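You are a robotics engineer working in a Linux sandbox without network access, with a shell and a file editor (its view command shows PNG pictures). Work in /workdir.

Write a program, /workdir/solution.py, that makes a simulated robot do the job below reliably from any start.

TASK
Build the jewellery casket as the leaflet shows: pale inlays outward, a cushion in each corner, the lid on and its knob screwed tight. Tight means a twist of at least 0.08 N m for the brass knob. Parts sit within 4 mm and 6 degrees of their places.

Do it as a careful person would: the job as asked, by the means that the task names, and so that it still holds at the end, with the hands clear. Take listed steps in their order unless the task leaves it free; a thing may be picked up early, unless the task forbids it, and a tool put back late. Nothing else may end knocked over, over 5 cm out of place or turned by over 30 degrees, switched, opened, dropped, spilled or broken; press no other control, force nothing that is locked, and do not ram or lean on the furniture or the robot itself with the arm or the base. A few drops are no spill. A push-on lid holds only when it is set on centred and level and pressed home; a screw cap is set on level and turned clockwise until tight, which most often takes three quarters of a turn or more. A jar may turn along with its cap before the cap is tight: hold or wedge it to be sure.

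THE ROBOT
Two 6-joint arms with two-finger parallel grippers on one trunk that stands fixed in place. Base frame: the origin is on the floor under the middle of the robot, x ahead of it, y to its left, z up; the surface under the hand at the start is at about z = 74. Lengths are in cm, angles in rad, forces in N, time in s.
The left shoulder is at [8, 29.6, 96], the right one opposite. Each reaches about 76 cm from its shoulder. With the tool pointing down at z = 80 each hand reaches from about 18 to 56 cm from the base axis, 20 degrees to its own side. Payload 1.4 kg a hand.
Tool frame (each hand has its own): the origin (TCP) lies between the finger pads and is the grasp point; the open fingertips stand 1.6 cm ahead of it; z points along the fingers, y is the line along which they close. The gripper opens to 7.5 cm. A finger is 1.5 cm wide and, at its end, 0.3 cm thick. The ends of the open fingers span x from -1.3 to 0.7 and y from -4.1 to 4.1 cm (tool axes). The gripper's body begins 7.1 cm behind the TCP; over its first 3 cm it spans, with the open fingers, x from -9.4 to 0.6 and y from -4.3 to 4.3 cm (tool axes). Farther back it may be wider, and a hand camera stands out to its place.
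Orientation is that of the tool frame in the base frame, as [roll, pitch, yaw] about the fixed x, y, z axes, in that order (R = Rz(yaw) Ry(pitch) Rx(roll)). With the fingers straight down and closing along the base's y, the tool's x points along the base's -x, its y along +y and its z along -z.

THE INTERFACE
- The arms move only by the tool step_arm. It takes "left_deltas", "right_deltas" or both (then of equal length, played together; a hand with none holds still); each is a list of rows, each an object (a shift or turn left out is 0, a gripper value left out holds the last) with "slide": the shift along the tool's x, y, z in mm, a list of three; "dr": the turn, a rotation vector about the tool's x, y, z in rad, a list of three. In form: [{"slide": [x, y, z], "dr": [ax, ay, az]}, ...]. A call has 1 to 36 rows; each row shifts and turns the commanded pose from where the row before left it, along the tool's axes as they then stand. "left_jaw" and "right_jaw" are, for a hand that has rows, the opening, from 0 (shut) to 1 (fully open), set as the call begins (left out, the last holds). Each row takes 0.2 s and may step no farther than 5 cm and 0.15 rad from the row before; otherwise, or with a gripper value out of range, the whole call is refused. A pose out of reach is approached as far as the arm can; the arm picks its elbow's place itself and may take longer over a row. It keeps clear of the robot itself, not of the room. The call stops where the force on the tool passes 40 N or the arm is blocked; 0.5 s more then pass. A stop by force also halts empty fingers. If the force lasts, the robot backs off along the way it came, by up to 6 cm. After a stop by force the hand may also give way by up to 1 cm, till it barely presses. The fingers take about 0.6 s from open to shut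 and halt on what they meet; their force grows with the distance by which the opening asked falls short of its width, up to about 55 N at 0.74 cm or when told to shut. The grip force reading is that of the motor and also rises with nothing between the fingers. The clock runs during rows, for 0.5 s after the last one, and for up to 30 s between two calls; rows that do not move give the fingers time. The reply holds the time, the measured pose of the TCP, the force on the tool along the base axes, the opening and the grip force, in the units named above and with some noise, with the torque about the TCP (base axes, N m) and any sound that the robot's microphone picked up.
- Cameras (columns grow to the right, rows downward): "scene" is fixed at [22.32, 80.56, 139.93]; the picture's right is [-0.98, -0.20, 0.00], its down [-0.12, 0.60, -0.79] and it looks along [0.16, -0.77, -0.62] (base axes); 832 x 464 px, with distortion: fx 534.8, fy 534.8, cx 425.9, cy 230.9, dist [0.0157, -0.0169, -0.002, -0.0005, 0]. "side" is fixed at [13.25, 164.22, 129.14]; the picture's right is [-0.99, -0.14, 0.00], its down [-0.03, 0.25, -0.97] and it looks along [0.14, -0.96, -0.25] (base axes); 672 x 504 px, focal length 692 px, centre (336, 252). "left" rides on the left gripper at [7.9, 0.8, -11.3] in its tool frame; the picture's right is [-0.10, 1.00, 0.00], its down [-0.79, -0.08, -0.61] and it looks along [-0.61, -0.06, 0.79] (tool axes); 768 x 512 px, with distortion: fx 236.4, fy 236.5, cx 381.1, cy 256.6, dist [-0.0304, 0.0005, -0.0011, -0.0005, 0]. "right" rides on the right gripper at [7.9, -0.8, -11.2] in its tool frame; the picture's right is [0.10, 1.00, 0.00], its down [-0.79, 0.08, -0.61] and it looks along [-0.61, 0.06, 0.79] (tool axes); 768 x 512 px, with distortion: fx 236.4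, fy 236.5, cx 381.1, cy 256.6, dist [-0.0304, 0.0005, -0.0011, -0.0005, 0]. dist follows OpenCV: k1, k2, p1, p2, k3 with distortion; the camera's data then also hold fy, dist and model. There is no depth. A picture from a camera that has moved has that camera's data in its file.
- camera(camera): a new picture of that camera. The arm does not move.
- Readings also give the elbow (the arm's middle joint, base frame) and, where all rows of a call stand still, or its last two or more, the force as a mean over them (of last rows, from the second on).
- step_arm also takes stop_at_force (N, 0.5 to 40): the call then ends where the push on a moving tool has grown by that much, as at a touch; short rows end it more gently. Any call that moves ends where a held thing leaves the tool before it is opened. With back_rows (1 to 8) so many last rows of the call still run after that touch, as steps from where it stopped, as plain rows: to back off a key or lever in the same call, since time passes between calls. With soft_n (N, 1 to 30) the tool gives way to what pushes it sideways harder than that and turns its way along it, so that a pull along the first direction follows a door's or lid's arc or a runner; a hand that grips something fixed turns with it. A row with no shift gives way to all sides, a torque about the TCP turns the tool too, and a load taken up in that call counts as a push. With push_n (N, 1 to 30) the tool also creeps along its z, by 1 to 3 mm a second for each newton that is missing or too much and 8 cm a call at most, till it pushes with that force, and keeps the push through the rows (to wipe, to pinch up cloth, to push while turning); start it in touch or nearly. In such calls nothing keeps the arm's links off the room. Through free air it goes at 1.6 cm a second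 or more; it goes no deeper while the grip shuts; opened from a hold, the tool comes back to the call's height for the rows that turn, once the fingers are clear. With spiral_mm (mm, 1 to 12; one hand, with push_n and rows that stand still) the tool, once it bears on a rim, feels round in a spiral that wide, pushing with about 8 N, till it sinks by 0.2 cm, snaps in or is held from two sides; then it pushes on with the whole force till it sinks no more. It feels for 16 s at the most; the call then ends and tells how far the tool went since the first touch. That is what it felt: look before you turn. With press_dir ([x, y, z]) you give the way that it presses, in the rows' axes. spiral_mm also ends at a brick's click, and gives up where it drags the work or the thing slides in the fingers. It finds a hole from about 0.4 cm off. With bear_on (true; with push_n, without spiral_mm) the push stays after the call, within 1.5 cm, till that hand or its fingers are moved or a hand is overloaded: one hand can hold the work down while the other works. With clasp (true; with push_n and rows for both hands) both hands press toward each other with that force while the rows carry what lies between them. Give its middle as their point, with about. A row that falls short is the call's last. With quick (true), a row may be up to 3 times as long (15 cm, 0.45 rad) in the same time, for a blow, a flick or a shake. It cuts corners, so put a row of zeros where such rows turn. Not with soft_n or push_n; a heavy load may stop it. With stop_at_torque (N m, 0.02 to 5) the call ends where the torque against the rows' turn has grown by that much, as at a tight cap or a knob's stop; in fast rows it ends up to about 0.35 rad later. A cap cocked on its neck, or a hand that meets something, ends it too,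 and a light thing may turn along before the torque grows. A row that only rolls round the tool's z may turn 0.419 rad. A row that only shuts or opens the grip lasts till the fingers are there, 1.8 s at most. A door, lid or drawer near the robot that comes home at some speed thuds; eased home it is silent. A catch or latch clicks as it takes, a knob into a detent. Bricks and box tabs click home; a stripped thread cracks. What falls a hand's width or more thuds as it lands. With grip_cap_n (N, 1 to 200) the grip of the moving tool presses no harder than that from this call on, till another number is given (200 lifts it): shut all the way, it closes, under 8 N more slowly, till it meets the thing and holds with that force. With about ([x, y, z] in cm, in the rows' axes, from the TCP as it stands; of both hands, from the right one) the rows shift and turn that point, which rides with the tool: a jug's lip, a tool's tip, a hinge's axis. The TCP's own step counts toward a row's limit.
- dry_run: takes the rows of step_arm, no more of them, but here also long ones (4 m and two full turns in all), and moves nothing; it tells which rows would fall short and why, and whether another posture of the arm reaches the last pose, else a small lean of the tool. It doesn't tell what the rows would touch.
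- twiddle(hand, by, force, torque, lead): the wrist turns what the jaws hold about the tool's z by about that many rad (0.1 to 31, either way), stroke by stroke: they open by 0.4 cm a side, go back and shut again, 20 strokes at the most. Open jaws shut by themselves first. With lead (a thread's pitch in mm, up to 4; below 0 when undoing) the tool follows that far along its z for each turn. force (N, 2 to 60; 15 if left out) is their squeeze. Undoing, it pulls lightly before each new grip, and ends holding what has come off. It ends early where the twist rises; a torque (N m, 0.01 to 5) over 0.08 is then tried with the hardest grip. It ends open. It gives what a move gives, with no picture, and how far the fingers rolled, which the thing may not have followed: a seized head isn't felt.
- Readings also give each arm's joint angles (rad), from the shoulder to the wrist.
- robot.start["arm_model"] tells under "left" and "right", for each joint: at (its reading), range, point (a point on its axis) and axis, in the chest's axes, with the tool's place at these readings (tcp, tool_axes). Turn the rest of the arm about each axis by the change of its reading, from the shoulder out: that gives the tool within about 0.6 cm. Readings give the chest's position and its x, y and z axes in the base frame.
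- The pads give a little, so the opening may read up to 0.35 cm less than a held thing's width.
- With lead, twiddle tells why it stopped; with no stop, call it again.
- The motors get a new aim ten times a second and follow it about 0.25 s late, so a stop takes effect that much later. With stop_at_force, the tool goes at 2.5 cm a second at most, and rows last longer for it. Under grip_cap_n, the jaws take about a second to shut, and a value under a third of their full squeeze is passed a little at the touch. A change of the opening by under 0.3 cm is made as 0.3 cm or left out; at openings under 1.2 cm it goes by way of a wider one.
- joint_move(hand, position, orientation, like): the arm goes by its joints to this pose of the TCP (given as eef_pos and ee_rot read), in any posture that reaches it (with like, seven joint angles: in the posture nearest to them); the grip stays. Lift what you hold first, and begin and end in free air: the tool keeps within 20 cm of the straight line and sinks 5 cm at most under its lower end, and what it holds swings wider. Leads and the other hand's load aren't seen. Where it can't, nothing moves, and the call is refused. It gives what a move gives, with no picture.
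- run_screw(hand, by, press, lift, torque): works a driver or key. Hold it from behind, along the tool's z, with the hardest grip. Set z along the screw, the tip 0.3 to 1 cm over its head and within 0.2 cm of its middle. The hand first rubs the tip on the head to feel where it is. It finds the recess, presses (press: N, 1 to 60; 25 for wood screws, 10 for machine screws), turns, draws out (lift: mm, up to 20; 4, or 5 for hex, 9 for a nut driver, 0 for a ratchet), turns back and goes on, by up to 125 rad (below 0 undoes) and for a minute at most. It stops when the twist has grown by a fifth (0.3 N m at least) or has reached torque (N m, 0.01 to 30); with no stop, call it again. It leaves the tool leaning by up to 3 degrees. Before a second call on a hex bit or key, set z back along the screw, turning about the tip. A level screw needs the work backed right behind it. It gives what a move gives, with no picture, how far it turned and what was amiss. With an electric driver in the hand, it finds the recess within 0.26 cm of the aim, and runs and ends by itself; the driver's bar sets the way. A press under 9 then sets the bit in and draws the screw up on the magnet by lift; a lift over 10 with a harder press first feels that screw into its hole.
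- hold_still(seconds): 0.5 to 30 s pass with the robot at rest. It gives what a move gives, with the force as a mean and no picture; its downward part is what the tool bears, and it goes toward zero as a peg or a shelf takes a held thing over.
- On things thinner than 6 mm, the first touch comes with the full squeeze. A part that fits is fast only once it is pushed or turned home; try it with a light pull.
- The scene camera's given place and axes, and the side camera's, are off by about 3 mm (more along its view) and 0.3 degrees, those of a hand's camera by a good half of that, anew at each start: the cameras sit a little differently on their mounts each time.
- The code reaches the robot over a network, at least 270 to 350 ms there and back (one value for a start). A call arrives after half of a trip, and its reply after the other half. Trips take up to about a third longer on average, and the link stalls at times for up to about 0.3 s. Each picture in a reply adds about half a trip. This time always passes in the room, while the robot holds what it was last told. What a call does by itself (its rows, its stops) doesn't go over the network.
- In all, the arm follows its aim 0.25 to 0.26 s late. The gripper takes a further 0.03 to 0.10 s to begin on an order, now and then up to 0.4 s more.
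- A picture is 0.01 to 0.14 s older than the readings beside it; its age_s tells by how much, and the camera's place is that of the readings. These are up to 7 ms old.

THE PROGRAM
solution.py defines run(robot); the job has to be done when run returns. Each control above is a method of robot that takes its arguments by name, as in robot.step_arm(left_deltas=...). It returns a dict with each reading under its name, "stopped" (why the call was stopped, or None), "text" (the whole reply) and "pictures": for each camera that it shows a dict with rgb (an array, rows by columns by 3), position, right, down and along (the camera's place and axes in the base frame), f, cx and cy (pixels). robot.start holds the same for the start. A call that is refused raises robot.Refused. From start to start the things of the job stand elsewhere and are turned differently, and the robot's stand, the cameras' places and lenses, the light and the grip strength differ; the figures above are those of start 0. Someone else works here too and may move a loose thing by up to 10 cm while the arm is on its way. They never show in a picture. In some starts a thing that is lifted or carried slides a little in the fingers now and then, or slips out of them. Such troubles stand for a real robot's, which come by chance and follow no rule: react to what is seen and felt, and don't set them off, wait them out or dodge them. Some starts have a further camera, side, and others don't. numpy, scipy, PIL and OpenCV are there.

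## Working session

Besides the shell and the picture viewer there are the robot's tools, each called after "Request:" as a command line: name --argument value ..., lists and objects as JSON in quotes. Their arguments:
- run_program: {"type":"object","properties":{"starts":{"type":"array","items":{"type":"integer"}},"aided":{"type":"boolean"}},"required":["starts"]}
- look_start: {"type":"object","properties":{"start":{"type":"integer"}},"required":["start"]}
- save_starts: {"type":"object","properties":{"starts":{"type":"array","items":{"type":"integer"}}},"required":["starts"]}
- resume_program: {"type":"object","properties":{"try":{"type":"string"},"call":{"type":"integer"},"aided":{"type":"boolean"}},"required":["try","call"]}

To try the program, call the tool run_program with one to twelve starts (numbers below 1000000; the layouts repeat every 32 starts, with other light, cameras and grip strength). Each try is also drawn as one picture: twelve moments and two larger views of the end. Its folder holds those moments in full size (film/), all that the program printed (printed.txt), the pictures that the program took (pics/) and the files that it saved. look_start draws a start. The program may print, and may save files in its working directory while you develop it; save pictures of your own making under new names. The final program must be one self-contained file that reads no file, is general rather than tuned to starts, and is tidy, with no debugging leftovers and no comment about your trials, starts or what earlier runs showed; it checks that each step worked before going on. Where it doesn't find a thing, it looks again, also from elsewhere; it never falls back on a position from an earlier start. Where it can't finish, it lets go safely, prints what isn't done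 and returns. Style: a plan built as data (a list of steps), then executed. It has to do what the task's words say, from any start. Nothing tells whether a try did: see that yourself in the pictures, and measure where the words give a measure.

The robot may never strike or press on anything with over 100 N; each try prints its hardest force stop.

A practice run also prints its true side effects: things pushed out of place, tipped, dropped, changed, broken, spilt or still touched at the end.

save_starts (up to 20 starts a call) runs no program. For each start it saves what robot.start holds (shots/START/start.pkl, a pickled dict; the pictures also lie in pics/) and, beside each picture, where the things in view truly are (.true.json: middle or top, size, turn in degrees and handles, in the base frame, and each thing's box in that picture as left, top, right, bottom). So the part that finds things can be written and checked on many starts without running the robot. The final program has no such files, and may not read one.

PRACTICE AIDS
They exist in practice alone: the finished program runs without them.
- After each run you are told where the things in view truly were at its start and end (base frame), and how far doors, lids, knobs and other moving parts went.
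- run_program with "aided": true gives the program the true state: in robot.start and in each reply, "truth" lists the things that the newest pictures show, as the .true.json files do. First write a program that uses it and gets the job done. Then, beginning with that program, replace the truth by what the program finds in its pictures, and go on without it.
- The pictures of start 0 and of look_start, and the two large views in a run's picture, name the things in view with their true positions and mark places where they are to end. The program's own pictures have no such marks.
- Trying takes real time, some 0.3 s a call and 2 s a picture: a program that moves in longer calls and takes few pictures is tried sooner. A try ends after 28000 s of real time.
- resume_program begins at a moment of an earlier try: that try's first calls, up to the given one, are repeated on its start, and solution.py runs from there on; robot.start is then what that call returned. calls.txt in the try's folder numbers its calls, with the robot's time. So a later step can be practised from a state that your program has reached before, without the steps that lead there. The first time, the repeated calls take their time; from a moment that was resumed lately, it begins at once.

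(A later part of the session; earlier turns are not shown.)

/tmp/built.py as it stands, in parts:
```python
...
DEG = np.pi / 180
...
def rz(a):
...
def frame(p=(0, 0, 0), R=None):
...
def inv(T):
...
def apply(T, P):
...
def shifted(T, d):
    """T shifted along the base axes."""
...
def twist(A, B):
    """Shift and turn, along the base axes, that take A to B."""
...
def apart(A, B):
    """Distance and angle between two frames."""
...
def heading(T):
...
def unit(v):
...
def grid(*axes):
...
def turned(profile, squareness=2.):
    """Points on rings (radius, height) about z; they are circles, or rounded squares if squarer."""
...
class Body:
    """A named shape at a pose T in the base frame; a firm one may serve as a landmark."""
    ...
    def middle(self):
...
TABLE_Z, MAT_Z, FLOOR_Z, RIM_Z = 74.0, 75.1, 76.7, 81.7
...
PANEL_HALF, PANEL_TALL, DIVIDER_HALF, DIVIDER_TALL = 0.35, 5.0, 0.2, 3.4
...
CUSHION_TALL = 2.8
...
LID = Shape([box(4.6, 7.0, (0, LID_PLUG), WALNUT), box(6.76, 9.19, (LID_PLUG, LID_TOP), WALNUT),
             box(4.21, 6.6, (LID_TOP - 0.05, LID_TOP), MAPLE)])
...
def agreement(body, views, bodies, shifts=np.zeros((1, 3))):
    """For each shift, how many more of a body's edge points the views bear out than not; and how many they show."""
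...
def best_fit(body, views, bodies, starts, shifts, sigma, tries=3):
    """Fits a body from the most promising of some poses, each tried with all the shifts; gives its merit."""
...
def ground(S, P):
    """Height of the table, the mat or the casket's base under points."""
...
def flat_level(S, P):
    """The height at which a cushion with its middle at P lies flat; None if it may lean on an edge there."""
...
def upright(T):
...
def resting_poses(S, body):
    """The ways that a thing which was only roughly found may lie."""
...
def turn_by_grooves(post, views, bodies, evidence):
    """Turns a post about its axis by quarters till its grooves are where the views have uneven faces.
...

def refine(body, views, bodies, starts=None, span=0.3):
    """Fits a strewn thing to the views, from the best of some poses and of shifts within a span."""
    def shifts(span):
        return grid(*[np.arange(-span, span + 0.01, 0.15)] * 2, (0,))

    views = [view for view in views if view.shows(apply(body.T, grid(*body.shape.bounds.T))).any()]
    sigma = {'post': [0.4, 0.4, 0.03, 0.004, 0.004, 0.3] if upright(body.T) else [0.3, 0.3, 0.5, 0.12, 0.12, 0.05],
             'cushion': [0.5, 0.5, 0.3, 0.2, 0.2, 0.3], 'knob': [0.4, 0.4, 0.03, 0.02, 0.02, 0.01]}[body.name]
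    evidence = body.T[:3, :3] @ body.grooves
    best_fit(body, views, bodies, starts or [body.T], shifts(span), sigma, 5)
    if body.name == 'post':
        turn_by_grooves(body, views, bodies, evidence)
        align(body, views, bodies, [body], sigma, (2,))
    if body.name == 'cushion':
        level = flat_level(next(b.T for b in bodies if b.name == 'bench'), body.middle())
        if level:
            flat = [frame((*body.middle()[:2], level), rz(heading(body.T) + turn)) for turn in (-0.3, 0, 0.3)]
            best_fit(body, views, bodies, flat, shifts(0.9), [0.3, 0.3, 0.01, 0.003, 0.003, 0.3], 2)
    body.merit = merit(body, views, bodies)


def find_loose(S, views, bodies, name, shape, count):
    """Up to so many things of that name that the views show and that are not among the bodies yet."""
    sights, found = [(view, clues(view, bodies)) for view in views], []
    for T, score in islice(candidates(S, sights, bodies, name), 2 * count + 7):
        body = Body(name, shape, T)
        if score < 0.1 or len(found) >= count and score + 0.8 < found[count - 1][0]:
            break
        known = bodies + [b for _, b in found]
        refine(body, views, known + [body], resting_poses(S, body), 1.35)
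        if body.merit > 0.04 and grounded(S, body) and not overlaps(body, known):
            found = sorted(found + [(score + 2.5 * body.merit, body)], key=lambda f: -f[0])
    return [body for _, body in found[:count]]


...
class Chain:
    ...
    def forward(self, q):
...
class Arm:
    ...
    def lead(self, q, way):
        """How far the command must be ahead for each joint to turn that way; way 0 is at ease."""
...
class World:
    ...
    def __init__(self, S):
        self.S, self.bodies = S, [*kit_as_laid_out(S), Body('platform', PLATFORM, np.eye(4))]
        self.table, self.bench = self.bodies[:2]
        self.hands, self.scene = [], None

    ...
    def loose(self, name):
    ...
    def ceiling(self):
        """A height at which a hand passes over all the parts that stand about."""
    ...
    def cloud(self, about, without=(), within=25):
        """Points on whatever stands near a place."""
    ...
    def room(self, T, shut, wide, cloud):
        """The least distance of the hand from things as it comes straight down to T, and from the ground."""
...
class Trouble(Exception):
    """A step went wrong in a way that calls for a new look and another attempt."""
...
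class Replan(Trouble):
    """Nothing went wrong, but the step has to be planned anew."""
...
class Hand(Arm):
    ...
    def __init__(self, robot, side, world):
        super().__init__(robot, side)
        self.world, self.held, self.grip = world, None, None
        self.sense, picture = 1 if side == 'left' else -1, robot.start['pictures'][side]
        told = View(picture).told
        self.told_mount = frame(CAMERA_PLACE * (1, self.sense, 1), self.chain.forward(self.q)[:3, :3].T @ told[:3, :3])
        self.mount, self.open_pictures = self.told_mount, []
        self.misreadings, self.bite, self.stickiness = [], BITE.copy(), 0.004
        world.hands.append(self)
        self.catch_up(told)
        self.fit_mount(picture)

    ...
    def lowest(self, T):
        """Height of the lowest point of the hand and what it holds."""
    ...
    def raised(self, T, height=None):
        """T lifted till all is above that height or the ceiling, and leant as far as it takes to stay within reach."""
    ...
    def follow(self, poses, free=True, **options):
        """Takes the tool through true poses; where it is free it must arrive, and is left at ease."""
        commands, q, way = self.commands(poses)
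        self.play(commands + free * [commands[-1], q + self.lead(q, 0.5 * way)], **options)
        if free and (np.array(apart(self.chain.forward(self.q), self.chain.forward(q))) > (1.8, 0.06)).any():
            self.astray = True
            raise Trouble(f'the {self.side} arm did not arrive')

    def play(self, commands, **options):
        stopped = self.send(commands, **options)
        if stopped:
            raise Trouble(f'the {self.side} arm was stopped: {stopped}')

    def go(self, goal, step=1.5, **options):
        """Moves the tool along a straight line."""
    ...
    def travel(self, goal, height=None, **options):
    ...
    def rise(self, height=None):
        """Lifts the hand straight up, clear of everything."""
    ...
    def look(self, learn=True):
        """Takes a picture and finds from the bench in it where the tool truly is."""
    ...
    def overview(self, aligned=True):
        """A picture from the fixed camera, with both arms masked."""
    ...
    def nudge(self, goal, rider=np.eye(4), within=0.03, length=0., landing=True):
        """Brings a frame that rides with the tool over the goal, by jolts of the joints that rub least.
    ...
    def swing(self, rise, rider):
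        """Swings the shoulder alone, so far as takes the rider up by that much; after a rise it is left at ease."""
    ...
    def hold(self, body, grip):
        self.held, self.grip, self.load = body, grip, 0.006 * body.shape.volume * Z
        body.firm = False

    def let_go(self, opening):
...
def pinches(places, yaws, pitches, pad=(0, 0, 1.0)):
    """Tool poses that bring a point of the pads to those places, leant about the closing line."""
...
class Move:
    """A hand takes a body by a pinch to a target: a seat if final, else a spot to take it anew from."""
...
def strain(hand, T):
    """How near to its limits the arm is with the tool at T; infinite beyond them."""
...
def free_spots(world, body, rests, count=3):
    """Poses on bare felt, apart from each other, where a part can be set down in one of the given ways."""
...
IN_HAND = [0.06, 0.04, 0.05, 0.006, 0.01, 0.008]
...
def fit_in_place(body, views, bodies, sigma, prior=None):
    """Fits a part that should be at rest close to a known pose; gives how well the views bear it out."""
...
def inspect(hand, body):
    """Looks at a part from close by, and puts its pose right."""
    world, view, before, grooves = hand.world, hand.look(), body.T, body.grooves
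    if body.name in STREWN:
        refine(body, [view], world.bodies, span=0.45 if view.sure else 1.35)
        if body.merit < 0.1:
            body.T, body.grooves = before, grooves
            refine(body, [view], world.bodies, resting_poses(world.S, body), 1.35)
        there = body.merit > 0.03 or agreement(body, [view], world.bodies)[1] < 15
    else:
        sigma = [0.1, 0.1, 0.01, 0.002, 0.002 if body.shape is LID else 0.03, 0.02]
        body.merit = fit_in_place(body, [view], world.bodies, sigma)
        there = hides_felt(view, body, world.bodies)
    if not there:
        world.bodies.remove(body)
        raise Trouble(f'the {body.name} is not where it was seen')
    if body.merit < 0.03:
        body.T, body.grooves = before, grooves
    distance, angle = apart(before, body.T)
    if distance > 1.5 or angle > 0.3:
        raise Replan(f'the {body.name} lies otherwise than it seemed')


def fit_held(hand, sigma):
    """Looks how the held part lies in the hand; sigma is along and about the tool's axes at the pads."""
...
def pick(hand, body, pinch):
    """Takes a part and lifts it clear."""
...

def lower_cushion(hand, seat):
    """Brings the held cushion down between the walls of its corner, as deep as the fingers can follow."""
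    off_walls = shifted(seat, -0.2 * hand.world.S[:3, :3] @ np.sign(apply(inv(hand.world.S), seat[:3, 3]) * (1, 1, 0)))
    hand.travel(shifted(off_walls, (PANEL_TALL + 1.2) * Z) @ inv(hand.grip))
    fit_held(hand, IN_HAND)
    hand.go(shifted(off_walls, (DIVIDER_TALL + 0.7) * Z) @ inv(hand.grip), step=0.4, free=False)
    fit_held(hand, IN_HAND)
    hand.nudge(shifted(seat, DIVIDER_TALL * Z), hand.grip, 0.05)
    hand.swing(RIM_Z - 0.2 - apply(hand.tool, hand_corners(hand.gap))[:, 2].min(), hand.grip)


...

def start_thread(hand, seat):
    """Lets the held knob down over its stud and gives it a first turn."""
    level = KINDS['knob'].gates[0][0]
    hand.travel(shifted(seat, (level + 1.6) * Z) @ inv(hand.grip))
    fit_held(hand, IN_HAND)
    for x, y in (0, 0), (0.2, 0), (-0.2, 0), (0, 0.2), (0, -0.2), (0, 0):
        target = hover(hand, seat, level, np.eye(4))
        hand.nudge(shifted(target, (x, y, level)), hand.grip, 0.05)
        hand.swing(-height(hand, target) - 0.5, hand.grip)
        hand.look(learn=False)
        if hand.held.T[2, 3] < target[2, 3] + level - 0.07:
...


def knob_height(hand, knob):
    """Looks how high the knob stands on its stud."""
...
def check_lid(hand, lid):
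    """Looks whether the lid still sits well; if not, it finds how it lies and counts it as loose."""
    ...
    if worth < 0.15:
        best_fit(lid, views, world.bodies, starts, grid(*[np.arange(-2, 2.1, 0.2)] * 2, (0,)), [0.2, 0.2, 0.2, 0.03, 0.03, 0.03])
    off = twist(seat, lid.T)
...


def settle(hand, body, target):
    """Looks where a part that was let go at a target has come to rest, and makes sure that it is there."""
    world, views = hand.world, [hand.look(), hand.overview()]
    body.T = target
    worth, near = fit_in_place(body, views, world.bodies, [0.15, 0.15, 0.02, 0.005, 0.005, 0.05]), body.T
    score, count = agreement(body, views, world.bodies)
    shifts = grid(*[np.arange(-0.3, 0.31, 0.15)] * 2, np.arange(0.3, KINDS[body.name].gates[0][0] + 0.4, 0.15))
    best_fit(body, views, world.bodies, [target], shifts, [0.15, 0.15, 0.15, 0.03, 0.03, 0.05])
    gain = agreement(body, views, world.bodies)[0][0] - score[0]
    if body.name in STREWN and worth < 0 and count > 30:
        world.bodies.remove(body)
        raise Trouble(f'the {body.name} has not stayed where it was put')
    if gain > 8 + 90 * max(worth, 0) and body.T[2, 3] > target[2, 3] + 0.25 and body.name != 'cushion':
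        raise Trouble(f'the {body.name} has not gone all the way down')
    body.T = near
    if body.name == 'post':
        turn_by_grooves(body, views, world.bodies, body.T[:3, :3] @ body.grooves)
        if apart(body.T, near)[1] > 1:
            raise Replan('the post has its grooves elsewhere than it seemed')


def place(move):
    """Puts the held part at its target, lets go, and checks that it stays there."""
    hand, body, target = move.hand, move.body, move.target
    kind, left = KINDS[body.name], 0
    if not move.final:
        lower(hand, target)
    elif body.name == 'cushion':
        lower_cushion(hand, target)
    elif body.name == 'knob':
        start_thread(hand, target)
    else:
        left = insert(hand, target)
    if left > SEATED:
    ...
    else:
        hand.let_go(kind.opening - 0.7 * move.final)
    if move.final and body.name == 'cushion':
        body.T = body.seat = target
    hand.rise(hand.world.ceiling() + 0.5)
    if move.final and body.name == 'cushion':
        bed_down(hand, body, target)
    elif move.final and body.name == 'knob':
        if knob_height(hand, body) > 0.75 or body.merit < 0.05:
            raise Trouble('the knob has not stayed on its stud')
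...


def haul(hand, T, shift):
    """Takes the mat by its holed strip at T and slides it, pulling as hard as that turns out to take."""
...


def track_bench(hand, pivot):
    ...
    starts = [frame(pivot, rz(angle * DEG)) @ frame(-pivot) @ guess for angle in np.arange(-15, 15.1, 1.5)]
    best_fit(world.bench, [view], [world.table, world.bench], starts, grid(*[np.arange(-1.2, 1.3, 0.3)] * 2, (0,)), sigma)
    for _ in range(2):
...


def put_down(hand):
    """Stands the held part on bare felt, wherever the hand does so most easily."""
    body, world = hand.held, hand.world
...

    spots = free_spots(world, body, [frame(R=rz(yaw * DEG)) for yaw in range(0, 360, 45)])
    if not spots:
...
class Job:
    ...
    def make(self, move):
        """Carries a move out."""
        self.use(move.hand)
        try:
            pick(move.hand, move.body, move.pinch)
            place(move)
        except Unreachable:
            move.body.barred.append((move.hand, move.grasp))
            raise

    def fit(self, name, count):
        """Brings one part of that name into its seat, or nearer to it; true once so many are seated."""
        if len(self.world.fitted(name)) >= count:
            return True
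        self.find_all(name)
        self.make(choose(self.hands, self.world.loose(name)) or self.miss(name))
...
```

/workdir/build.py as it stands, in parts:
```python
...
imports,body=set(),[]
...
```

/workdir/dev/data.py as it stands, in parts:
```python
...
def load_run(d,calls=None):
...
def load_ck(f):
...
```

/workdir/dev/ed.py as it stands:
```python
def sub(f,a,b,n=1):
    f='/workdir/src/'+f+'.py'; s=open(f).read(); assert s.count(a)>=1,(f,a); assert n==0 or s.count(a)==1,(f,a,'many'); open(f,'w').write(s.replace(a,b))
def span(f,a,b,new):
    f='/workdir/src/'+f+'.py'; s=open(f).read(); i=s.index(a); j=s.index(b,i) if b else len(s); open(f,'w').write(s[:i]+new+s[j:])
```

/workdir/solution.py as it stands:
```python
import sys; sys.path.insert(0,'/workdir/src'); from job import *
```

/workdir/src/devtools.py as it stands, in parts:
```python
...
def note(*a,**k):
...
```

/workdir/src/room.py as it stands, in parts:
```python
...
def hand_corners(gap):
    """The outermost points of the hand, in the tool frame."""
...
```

View /workdir/v/a.png

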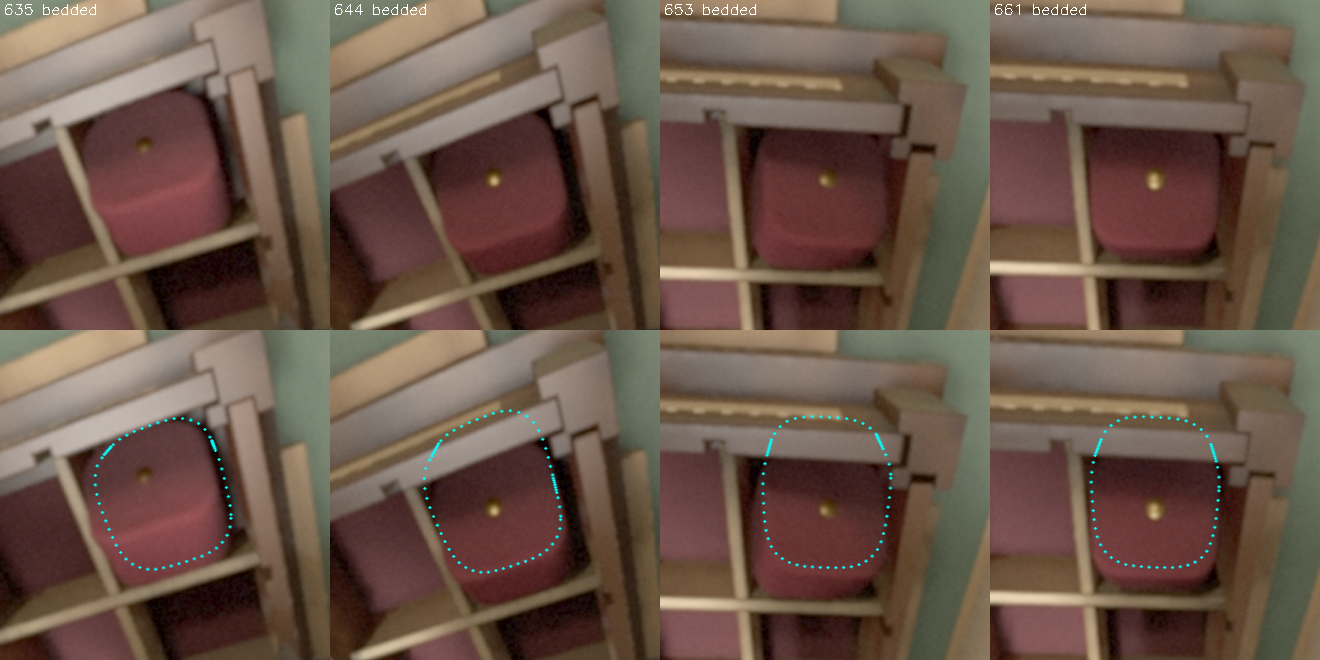

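```bash
cd /workdir/dev; python - <<'E'
from data import *
from room import *
for s in (3014,3015,3033,3036,3039):
    d=f'032_start{s}'; L=load_run(d,lambda c:False); N=L['notes']
    for i,(c,a,k) in enumerate(N):
        if a[0]!='dropping': continue
        mv=[n for n in N[:i] if n[1][0]=='move'][-1][1]; side=mv[1]
        held=[n for n in N[:i] if n[1][0]=='held'][-1]; lk=[n for n in N[:i] if n[1][0]=='look'][-1]
        ck=[f for f in sorted(glob.glob(f'/workdir/runs/{d}/ck*.pkl')) if int(f[-8:-4])<=c][-1]; J=load_ck(ck); h=[x for x in J['hands'] if x.side==side][0]
        tool=lk[2]['T']@inv(h.mount); low=apply(tool,hand_corners(4.3))[:,2].min()-held[2]['pose'][2,3]
        r=L['log'][c-1][2]; r0=L['log'][c-2][2]
        print(s,c,side,'seat',np.sign(apply(inv(J['world'].S),mv[3])[:2]),'euler',mv[-1].round(),'want %.1f'%(10*(RIM_Z-.2-low-FLOOR_Z)),'got',a[1][:3].round(1),'F',r[side+'_contact_force'],'gap',r[side+'_finger_gap'])
E
```

```text
3014 681 right seat [ 1. -1.] euler [  0. -10.  90.] want 28.9 got [-1.7 -1.1 31.2] F [-3.0, -1.3, 1.2] gap 4.32
3014 779 left seat [1. 1.] euler [  0. -20. -90.] want 27.2 got [-3.9  2.4 28.3] F [-2.0, 1.2, 2.3] gap 4.36
3014 815 right seat [-1. -1.] euler [ 0.  0. 90.] want 27.9 got [-2.4 -1.6 30.3] F [-0.3, -1.3, 3.8] gap 4.32
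3014 849 left seat [-1.  1.] euler [  0.   0. -90.] want 27.8 got [-1.6  0.9 30.6] F [-0.6, 1.6, 2.6] gap 4.32
3015 692 right seat [ 1. -1.] euler [  0. -20.   0.] want 29.2 got [-1.  -0.5 31. ] F [-7.0, -6.8, 0.9] gap 4.42
3015 728 left seat [1. 1.] euler [  0. -10. -90.] want 31.5 got [-2.9  0.8 32.6] F [-1.1, 0.5, 2.1] gap 4.32
3015 765 right seat [-1. -1.] euler [ -0. -10.  90.] want 28.7 got [-0.6 -0.2 31.1] F [-6.4, -6.4, 0.4] gap 4.31
3015 799 left seat [-1.  1.] euler [  0.   0. -90.] want 28.4 got [-2.3  0.9 27.6] F [0.2, -0.5, 3.4] gap 4.31
3033 687 left seat [1. 1.] euler [  0.   0. -90.] want 28.7 got [-1.9  0.9 30.4] F [-2.2, 1.3, 2.4] gap 4.38
3033 736 right seat [ 1. -1.] euler [  0. -30.  -0.] want 30.9 got [-1.1 -0.6 34.6] F [-5.3, -3.8, 1.6] gap 4.29
3033 779 left seat [-1.  1.] euler [  0. -20. -90.] want 31.0 got [ 0.1  0.1 33.1] F [-1.3, 0.1, 2.4] gap 4.37
3033 828 right seat [-1. -1.] euler [ -0. -20.  90.] want 30.9 got [ 1.4 -0.8 34.4] F [-3.0, -2.7, 1.5] gap 4.32
3036 589 left seat [ 1. -1.] euler [  0. -10.   1.] want 30.2 got [-0.7 -0.  34.5] F [-1.2, 0.9, 3.0] gap 4.3
3036 629 left seat [1. 1.] euler [  0.   0. -89.] want 31.8 got [-0.5 -0.2 34.3] F [-4.7, 1.6, 2.6] gap 4.47
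3036 689 right seat [-1. -1.] euler [  0. -10.   1.] want 28.3 got [-1.3 -1.  31.7] F [-4.5, -4.4, 2.1] gap 4.3
3036 725 left seat [-1.  1.] euler [  0.   0. -89.] want 29.8 got [-1.7  1.2 31.9] F [-1.6, 1.0, 2.8] gap 4.3
3039 999 left seat [1. 1.] euler [  0. -20. -92.] want 33.1 got [-1.3  0.6 33.4] F [-1.8, 0.5, 2.4] gap 4.62
3039 1039 right seat [ 1. -1.] euler [  0. -10.  88.] want 29.0 got [-0.3 -0.2 32. ] F [1.3, 0.8, 1.8] gap 4.29
3039 1073 right seat [-1.  1.] euler [ -0. -20.  -2.] want 29.8 got [-0.9 -1.1 30.5] F [-3.1, -4.7, 0.7] gap 4.29
3039 1103 right seat [-1. -1.] euler [ 0.  0. 88.] want 28.8 got [-0.5 -0.2 32.8] F [-2.0, -2.5, 1.4] gap 4.35
```

```bash
cd /workdir/dev; python - <<'E'
from data import *
from job import *
J=load_ck('/workdir/runs/032_start3016/ck0305.pkl'); h=J['hands'][0]; W=J['world']
b=[b for b in W.loose('long panel') if b.T[0,3]<53][0]
pin=[p for p in KINDS['long panel'].pinches if abs(Rotation.from_matrix((b.T@p)[:3,:3]@DOWN).as_euler('xyz')/DEG-(0,20,87)).max()<3 or abs(Rotation.from_matrix((b.T@p)[:3,:3]@DOWN).as_euler('xyz')/DEG-(0,20,-93)).max()<3]
for p in pin:
  for count in (3,10):
    spots=free_spots(W,b,[frame(R=rz(y*DEG)) for y in range(0,360,45)],count)
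    print(p[:3,3].round(1),len(spots),[(T[:2,3].round(),round(heading(T)/DEG),round(strain(h,T@p)+strain(h,shifted(T@p,2*Z)),1)) for T in spots if strain(h,T@p)<np.inf][:5])
# arrival errors
E=[]
for d in glob.glob('/workdir/runs/032_*'):
    L=load_run(os.path.basename(d),lambda c:False)
    for c,a,k in L['notes']:
        if a[0]=='follow' and L['log'][c-1][0]=='step_arm':
            E.append((*apart(h.chain.forward(k['q']),h.chain.forward(k['got'])),a[2]))
E=np.array(E); print(np.percentile(E[E[:,2]>14,0],[50,90,97,99,100]),np.percentile(E[E[:,2]>14,1],[50,90,97,99,100]))
E
```

```text
[ 0.  -4.3  4.6] 14 [(array([35.,  0.]), 177, np.float64(3.9))]
[ 0.  -4.3  4.6] 14 [(array([35.,  0.]), 177, np.float64(3.9))]
[ 0.  -3.7  4.6] 14 [(array([35.,  0.]), 177, np.float64(1.6)), (array([42., 11.]), -93, np.float64(inf))]
[ 0.  -3.7  4.6] 14 [(array([35.,  0.]), 177, np.float64(1.6)), (array([42., 11.]), -93, np.float64(inf))]
[ 0.  -0.3  4.6] 14 []
[ 0.  -0.3  4.6] 14 []
[0.  0.3 4.6] 14 []
[0.  0.3 4.6] 14 []
[0.  3.7 4.6] 14 [(array([35.,  0.]), -3, np.float64(1.6)), (array([42., 11.]), 87, np.float64(inf))]
[0.  3.7 4.6] 14 [(array([35.,  0.]), -3, np.float64(1.6)), (array([42., 11.]), 87, np.float64(inf))]
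[0.  4.3 4.6] 14 [(array([35.,  0.]), -3, np.float64(3.9))]
[0.  4.3 4.6] 14 [(array([35.,  0.]), -3, np.float64(3.9))]
[0.163 0.318 0.447 0.686 2.009] [0.006 0.012 0.019 0.029 0.044]
```

```bash
cd /workdir/dev; cp -r ../src ../v/src_bak_1620; cat ../src/geom.py | sed -n 1,98p | grep -n "def \|\"\"\"" | head -60; grep -n "class Body" -A16 ../src/solid.py; grep -n "def turned" -A10 ../src/solid.py
```

```text
12:def expm(v):
16:def logm(R):
20:def rx(a):
25:def ry(a):
30:def rz(a):
35:def frame(p=(0, 0, 0), R=None):
43:def inv(T):
47:def apply(T, P):
51:def moved(T, x):
52:    """T shifted by x[:3] and turned by x[3:] along its own axes."""
56:def shifted(T, d):
57:    """T shifted along the base axes."""
61:def twisted(T, x):
62:    """T shifted by x[:3] and turned by x[3:] along the base axes."""
66:def twist(A, B):
67:    """Shift and turn, along the base axes, that take A to B."""
71:def apart(A, B):
72:    """Distance and angle between two frames."""
77:def between(A, B, step=1.5, turn=0.1):
78:    """Frames along the straight way from A (left out) to B."""
84:def downward(yaw=0., pitch=0., roll=0.):
85:    """Tool axes with the fingers down, then leant ahead (pitch), to the left (roll) and yawed."""
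89:def heading(T):
93:def unit(v):
97:def grid(*axes):
90:class Body:
91-    """A named shape at a pose T in the base frame; a firm one may serve as a landmark."""
92-
93-    def __init__(self, name, shape, T, firm=False):
94-        self.name, self.shape, self.T, self.firm = name, shape, T, firm
95-        self.seat, self.barred, self.skew, self.merit, self.grooves = None, [], 0, 0, np.zeros(3)
96-
97-    def middle(self):
98-        return apply(self.T, self.shape.bounds.mean(0))
99-
100-
101-def cast(bodies, origin, rays):
102-    """For each ray: length to the first hit, its material, the body's number and the normal."""
103-    n = len(rays)
104-    length, mat, who, normal = np.full(n, 1e4), np.full(n, UNKNOWN), np.full(n, -1), np.zeros((n, 3))
105-    for j, body in enumerate(bodies):
106-        R = body.T[:3, :3]
38:def turned(profile, squareness=2.):
39-    """Points on rings (radius, height) about z; they are circles, or rounded squares if squarer."""
40-    way = np.stack([f(np.arange(40) * np.pi / 20) for f in (np.cos, np.sin)], 1)
41-    way /= np.linalg.norm(way, squareness, axis=1)[:, None]
42-    return np.vstack([np.c_[radius * way, np.full(40, z)] for radius, z in profile])
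43-
44-
45-class Shape:
46-    """A union of boxes, with sample points (P) and directions (D) along its edges.
47-
48-    A round thing also has skins: points on its convex pieces, whose outline is what pictures show of it.
```

```bash
cd /workdir/dev; python - <<'E'
from ed import *
# ---- arrival
sub('hand',"""        if free and (np.array(apart(self.chain.forward(self.q), self.chain.forward(q))) > (1.8, 0.06)).any():
            self.astray = True
""","""        if free and self.short_of(q, 0.8, 0.035):
            way = np.clip((q - self.q) / 0.005, -1, 1)
            self.play([q + self.lead(q, share * way) for share in (1, 1, 1, 0.5)])
            note('made up', ((self.q - q) * 1e3).round())  # dev
        if free and self.short_of(q, 1.8, 0.06):
            self.astray = True
""")
sub('hand',"""    def play(self, commands, **options):""","""    def short_of(self, q, distance, angle):
        return (np.array(apart(self.chain.forward(self.q), self.chain.forward(q))) > (distance, angle)).any()

    def play(self, commands, **options):""")
sub('hand',"""        self.held, self.grip, self.load = body, grip, 0.006 * body.shape.volume * Z
        body.firm = False
""","""        self.held, self.grip, self.load = body, grip, 0.006 * body.shape.volume * Z
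        body.firm, self.taken_from = False, body.T
""")
sub('hand',"self.world, self.held, self.grip = world, None, None","self.world, self.held, self.grip, self.taken_from = world, None, None, None")
sub('room',"self.hands, self.scene = [], None","self.hands, self.scene, self.doubted = [], None, []")
# ---- level of standing things
sub('find',"""def refine(body, views, bodies, starts=None, span=0.3):
    \"\"\"Fits a strewn thing to the views, from the best of some poses and of shifts within a span.\"\"\"
    def shifts(span):
        return grid(*[np.arange(-span, span + 0.01, 0.15)] * 2, (0,))

""","""def shifts(span, step=0.15):
    return grid(*[np.arange(-span, span + 0.01, step)] * 2, (0,))


def stand_on_ground(S, body, views, bodies, sigma):
    \"\"\"Finds whether a thing that stands near the edge of the mat is on it or beside it.\"\"\"
    T, fits = body.T, []
    if set(ground(S, T[:3, 3] + turned([(1.5, 0)]))) == {TABLE_Z, MAT_Z}:
        for level in TABLE_Z, MAT_Z:
            best_fit(body, views, bodies, [frame((*T[:2, 3], level), T[:3, :3])], shifts(1.35), sigma)
            borne = level in ground(S, body.T[:3, 3] + turned([(0.15, 0)]))
            fits.append((borne, agreement(body, views, bodies)[0][0], body.T))
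        note('levels', [(f[0], round(f[1]), apply(inv(S), f[2][:3, 3])) for f in fits])  # dev
        body.T = max(fits, key=lambda fit: fit[:2])[2]


def refine(S, body, views, bodies, starts=None, span=0.3):
    \"\"\"Fits a strewn thing to the views, from the best of some poses and of shifts within a span.\"\"\"
""")
sub('find',"""    if body.name == 'post':
        turn_by_grooves(body, views, bodies, evidence)
        align""","""    if body.name != 'cushion' and upright(body.T):
        stand_on_ground(S, body, views, bodies, sigma)
    if body.name == 'post':
        turn_by_grooves(body, views, bodies, evidence)
        align""")
sub('find',"level = flat_level(next(b.T for b in bodies if b.name == 'bench'), body.middle())","level = flat_level(S, body.middle())")
sub('find',"refine(body, views, known + [body]","refine(S, body, views, known + [body]")
sub('work',"""        refine(body, [view], world.bodies, span=0.45 if view.sure else 1.35)
        if body.merit < 0.1:
            body.T, body.grooves = before, grooves
            refine(body, [view], world.bodies, resting_poses(world.S, body), 1.35)
        there = body.merit > 0.03 or agreement(body, [view], world.bodies)[1] < 15
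""","""        refine(world.S, body, [view], world.bodies, span=0.45 if view.sure else 1.35)
        if body.merit < 0.15:
            other = Body(body.name, body.shape, before)
            refine(world.S, other, [view], [b for b in world.bodies if b is not body] + [other], resting_poses(world.S, other), 1.35)
            if other.merit > max(0.21, body.merit + 0.12):
                body.T, body.merit, body.grooves = other.T, other.merit, other.grooves
        # A thing that a search has found again where it was doubted is there, however poorly it shows from here.
        there = (body.merit > 0.03 or agreement(body, [view], world.bodies)[1] < 15
                 or any(apart(before, T)[0] < 0.8 for T in world.doubted))
""")
sub('work',"""    if not there:
        world.bodies.remove(body)
""","""    if not there:
        world.bodies.remove(body)
        world.doubted.append(before)
""")
# ---- cushions and pressing
span('work',"def lower_cushion","def start_thread",'''def outward(world, seat):
    """The way from a seat toward its corner of the casket."""
    return world.S[:3, :3] @ unit(np.sign(apply(inv(world.S), seat[:3, 3]) * (1, 1, 0)))


def lower_cushion(hand, seat):
    """Brings the held cushion down between the walls of its corner, as deep as the fingers can follow."""
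    out = outward(hand.world, seat)
    hand.travel(shifted(seat, (PANEL_TALL + 1.2) * Z - 0.28 * out) @ inv(hand.grip))
    fit_held(hand, IN_HAND)
    hand.go(shifted(seat, (DIVIDER_TALL + 0.7) * Z - 0.2 * out) @ inv(hand.grip), step=0.4, free=False)
    fit_held(hand, IN_HAND)
    hand.nudge(shifted(seat, DIVIDER_TALL * Z + 0.12 * out), hand.grip, 0.05)
    hand.swing(RIM_Z - 0.35 - apply(hand.tool, hand_corners(hand.gap))[:, 2].min(), hand.grip)
    note('dropping', twist(seat, hand.tool @ hand.grip) * MM, out)  # dev


def press(hand, body, point, depth=0.9):
    """Pushes shut fingers down on a point of a part, aiming so much deeper; gives how high over it they stay."""
    def awkwardness(T):
        effort = strain(hand, T) + strain(hand, hand.raised(T, clear)) + 12 * (1 + T[2, 2]) + apart(hand.tool, T)[1]
        return effort + 20 * max(0, 0.4 - hand.world.room(T, 0, 0, others)[0]) if effort < np.inf else effort

    others, clear = hand.world.cloud(point, [body], 20), max(hand.lowest(hand.tool), hand.world.ceiling())
    T = min(pinches([point + 0.8 * Z], range(-180, 180, 20), range(0, 41, 10), (0.1, 0, 1.6)), key=awkwardness)
    hand.travel(hand.raised(T, clear), clear, jaw=0, grip_cap_n=8)
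    hand.look()
    hand.go(shifted(T, -(0.8 + depth) * Z), step=0.4, free=False)
    high = hand.lowest(hand.look(learn=False).tool) - point[2]
    note('pressed', body.name, depth, high * 10, twist(T, hand.tool)[:2] * 10, hand.force, 'pitch', np.arccos(-T[2, 2]) / DEG)  # dev
    hand.rise()
    return high


def press_home(hand, body, seat):
    """Presses a post or a board down, and feels whether it stands as high as it should."""
    high = press(hand, body, apply(seat, body.shape.bounds[1, 2] * Z))
    if high > 0.3:
        body.T = shifted(seat, high * Z)
        raise Trouble(f'the {body.name} has not gone all the way down')
    if high < -0.55 and body.name == 'post' and body.merit < 0.05:
        hand.world.bodies.remove(body)
        raise Trouble('the post has not stayed where it was put')


def bed_down(hand, cushion, seat):
    """Feels whether a cushion lies flat in its corner; if it is caught on a divider, it is pushed down on that side."""
    top, inward = apply(seat, CUSHION_TALL * Z), -outward(hand.world, seat)
    for depth in 1, 2, 2.8, None:
        if press(hand, cushion, top + 0.6 * inward) < 0.3:
            return
        for turn in (0.8, -0.8) if depth else ():
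            press(hand, cushion, top + 1.2 * rz(turn) @ inward, depth)
    print('A cushion does not lie flat in its corner.')


''')
span('work',"def settle","def place",'''def settle(hand, body, target):
    """Looks where a part that was let go at a target has come to rest."""
    world, views = hand.world, [hand.look(), hand.overview()]
    body.T = target
    body.merit, seen = fit_in_place(body, views, world.bodies, [0.15, 0.15, 0.02, 0.005, 0.005, 0.05]), body.T
    note('left', body.name, body.merit, twist(target, seen) * MM, body=body)  # dev
    if body.name == 'post' and body.merit > 0:
        turn_by_grooves(body, views, world.bodies, body.T[:3, :3] @ body.grooves)
        note('grooves', body.grooves, apart(body.T, seen)[1] / DEG)  # dev
        if apart(body.T, seen)[1] > 1:
            raise Replan('the post has its grooves elsewhere than it seemed')


def check_seated(hand, body, seat):
    """Makes sure, by look or by touch, that a part which was let go is in its seat."""
    if body.shape is LID:
        body.T = body.seat = seat
        return check_lid(hand, body)
    if body.name == 'knob':
        if knob_height(hand, body) > 0.75 or body.merit < 0.05:
            raise Trouble('the knob has not stayed on its stud')
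    elif body.name == 'cushion':
        body.T = seat
        with suppress(Unreachable):
            bed_down(hand, body, seat)
    else:
        settle(hand, body, seat)
        with suppress(Unreachable):
            press_home(hand, body, seat)
    body.seat = seat


''')
span('work',"    if move.final and body.name == 'cushion':\n        body.T = body.seat","def haul",'''    hand.rise(hand.world.ceiling() + 0.5)
    (check_seated if move.final else settle)(hand, body, target)


''')
sub('work',"grid(*[np.arange(-2, 2.1, 0.2)] * 2, (0,))","shifts(2, 0.2)")
sub('work',"grid(*[np.arange(-1.2, 1.3, 0.3)] * 2, (0,))","shifts(1.2, 0.3)")
span('work',"    spots = free_spots(world, body, [frame(R=rz(yaw * DEG)) for yaw in range(0, 360, 45)])",None,'''    spots = free_spots(world, body, [frame(R=rz(yaw * DEG)) for yaw in range(0, 360, 30)], 5)
    place(Move(hand, body, 0, min([hand.taken_from] + spots, key=lambda T: 25 if T is hand.taken_from else awkwardness(T)), False))
''')
sub('work','"""Stands the held part on bare felt, wherever the hand does so most easily."""','"""Stands the held part on bare felt, wherever the hand does so most easily, or else where it was taken from."""')
sub('job',"""            pick(move.hand, move.body, move.pinch)
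            place(move)
        except Unreachable:
""","""            pick(move.hand, move.body, move.pinch)
            try:
                place(move)
            except Trouble as trouble:
                if isinstance(trouble, Unreachable) or not move.hand.held:
                    raise
                note('TROUBLE (again)', trouble)  # dev
                move.hand.rise()
                place(move)
        except Unreachable:
""")
sub('job','"""Carries a move out."""','"""Carries a move out, with a second go at placing a part that is still in the hand."""')
E
grep -n "shifts" ../src/*.py | cut -c1-150; cd ..; python build.py /tmp/built.py && python dev/lint.py /tmp/built.py | grep -v "unused local"
```

```text
../src/find.py:253:def shifts(span, step=0.15):
../src/find.py:262:            best_fit(body, views, bodies, [frame((*T[:2, 3], level), T[:3, :3])], shifts(1.35), sigma)
../src/find.py:270:    """Fits a strewn thing to the views, from the best of some poses and of shifts within a span."""
../src/find.py:275:    best_fit(body, views, bodies, starts or [body.T], shifts(span), sigma, 5)
../src/find.py:285:            best_fit(body, views, bodies, flat, shifts(0.9), [0.3, 0.3, 0.01, 0.003, 0.003, 0.3], 2)
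../src/see.py:178:def tones_across(view, body, P, normal, shifts):
../src/see.py:180:    line = view.project(P + shifts[:, None])[:, :, None] + np.array([-2, -1, 1, 2])[:, None] * normal[:, None]
../src/see.py:182:    return tone(view.sample(line.reshape(len(shifts), -1, 2), image)).reshape(len(shifts), -1, 4, 2)
../src/see.py:188:        shifts = grid(*[np.arange(-4, 5) * step] * 3)
../src/see.py:189:        total = -0.3 * ((apply(inv(prior), knob.T[:3, 3] + shifts) @ root[:, :3].T) ** 2).sum(1)
../src/see.py:193:                level = tones_across(view, knob, P, normal, shifts)[..., 0]
../src/see.py:195:        knob.T = shifted(knob.T, shifts[total.argmax()])
../src/see.py:241:def agreement(body, views, bodies, shifts=np.zeros((1, 3))):
../src/see.py:243:    total, count = np.zeros(len(shifts)), 0
../src/see.py:247:            tones = tones_across(view, body, P, normal, shifts)
../src/see.py:260:def best_fit(body, views, bodies, starts, shifts, sigma, tries=3):
../src/see.py:261:    """Fits a body from the most promising of some poses, each tried with all the shifts; gives its merit."""
../src/see.py:264:        scores, _ = agreement(body, views, bodies, shifts)
../src/see.py:265:        tried.append((scores.max(), shifted(body.T, shifts[scores.argmax()])))
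../src/work.py:144:    points, shifts = apply(seat, np.c_[points, np.full(len(points), gates[0][0])]), []
../src/work.py:149:        shifts.append(apply(host.T @ inv(host.seat), point) - point)
../src/work.py:150:    arms, shifts = (points - points.mean(0)) * (1, 1, 0), np.array(shifts) * (1, 1, 0)
../src/work.py:151:    turn = np.cross(arms, shifts)[:, 2].sum() / ((arms ** 2).sum() + 1e-6)
../src/work.py:152:    note('aim', name, shifts[:, :2].ravel() * 10, turn / DEG)  # dev
../src/work.py:153:    return twisted(seat, np.r_[shifts.mean(0), 0, 0, turn])
../src/work.py:403:        best_fit(lid, views, world.bodies, starts, shifts(2, 0.2), [0.2, 0.2, 0.2, 0.03, 0.03, 0.03])
../src/work.py:499:    best_fit(world.bench, [view], [world.table, world.bench], starts, shifts(1.2, 0.3), sigma)
2425 lines
unused run
```

```bash
cd /workdir; ls; wc -l src/*.py; cat solution.py; ls runs | tail -12; cat resume.json 2>/dev/null
```

```text
a1.py
a2.py
a3.py
a4.py
a5.py
a6.py
a7.py
a8.py
build.py
crop.py
dev
pics
rect.py
resume.json
runs
shots
solution.py
src
start0
t1.py
t10.py
t11.py
t2.py
t3.py
t4.py
t5.py
t6.py
t7.py
t8.py
t9.py
truth.py
v
   194 src/arm.py
    42 src/devtools.py
   301 src/find.py
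    98 src/geom.py
   276 src/hand.py
   224 src/job.py
    76 src/kit.py
   287 src/plan.py
    88 src/room.py
   299 src/see.py
   113 src/solid.py
   520 src/work.py
  2518 total
import sys; sys.path.insert(0,'/workdir/src'); from job import *
031_start2027
031_start2037
031_start2040
031_start2043
032_start3011
032_start3014
032_start3015
032_start3016
032_start3021
032_start3033
032_start3036
032_start3039
{"file": "/workdir/runs/024_start26/ck0921.pkl"}
```

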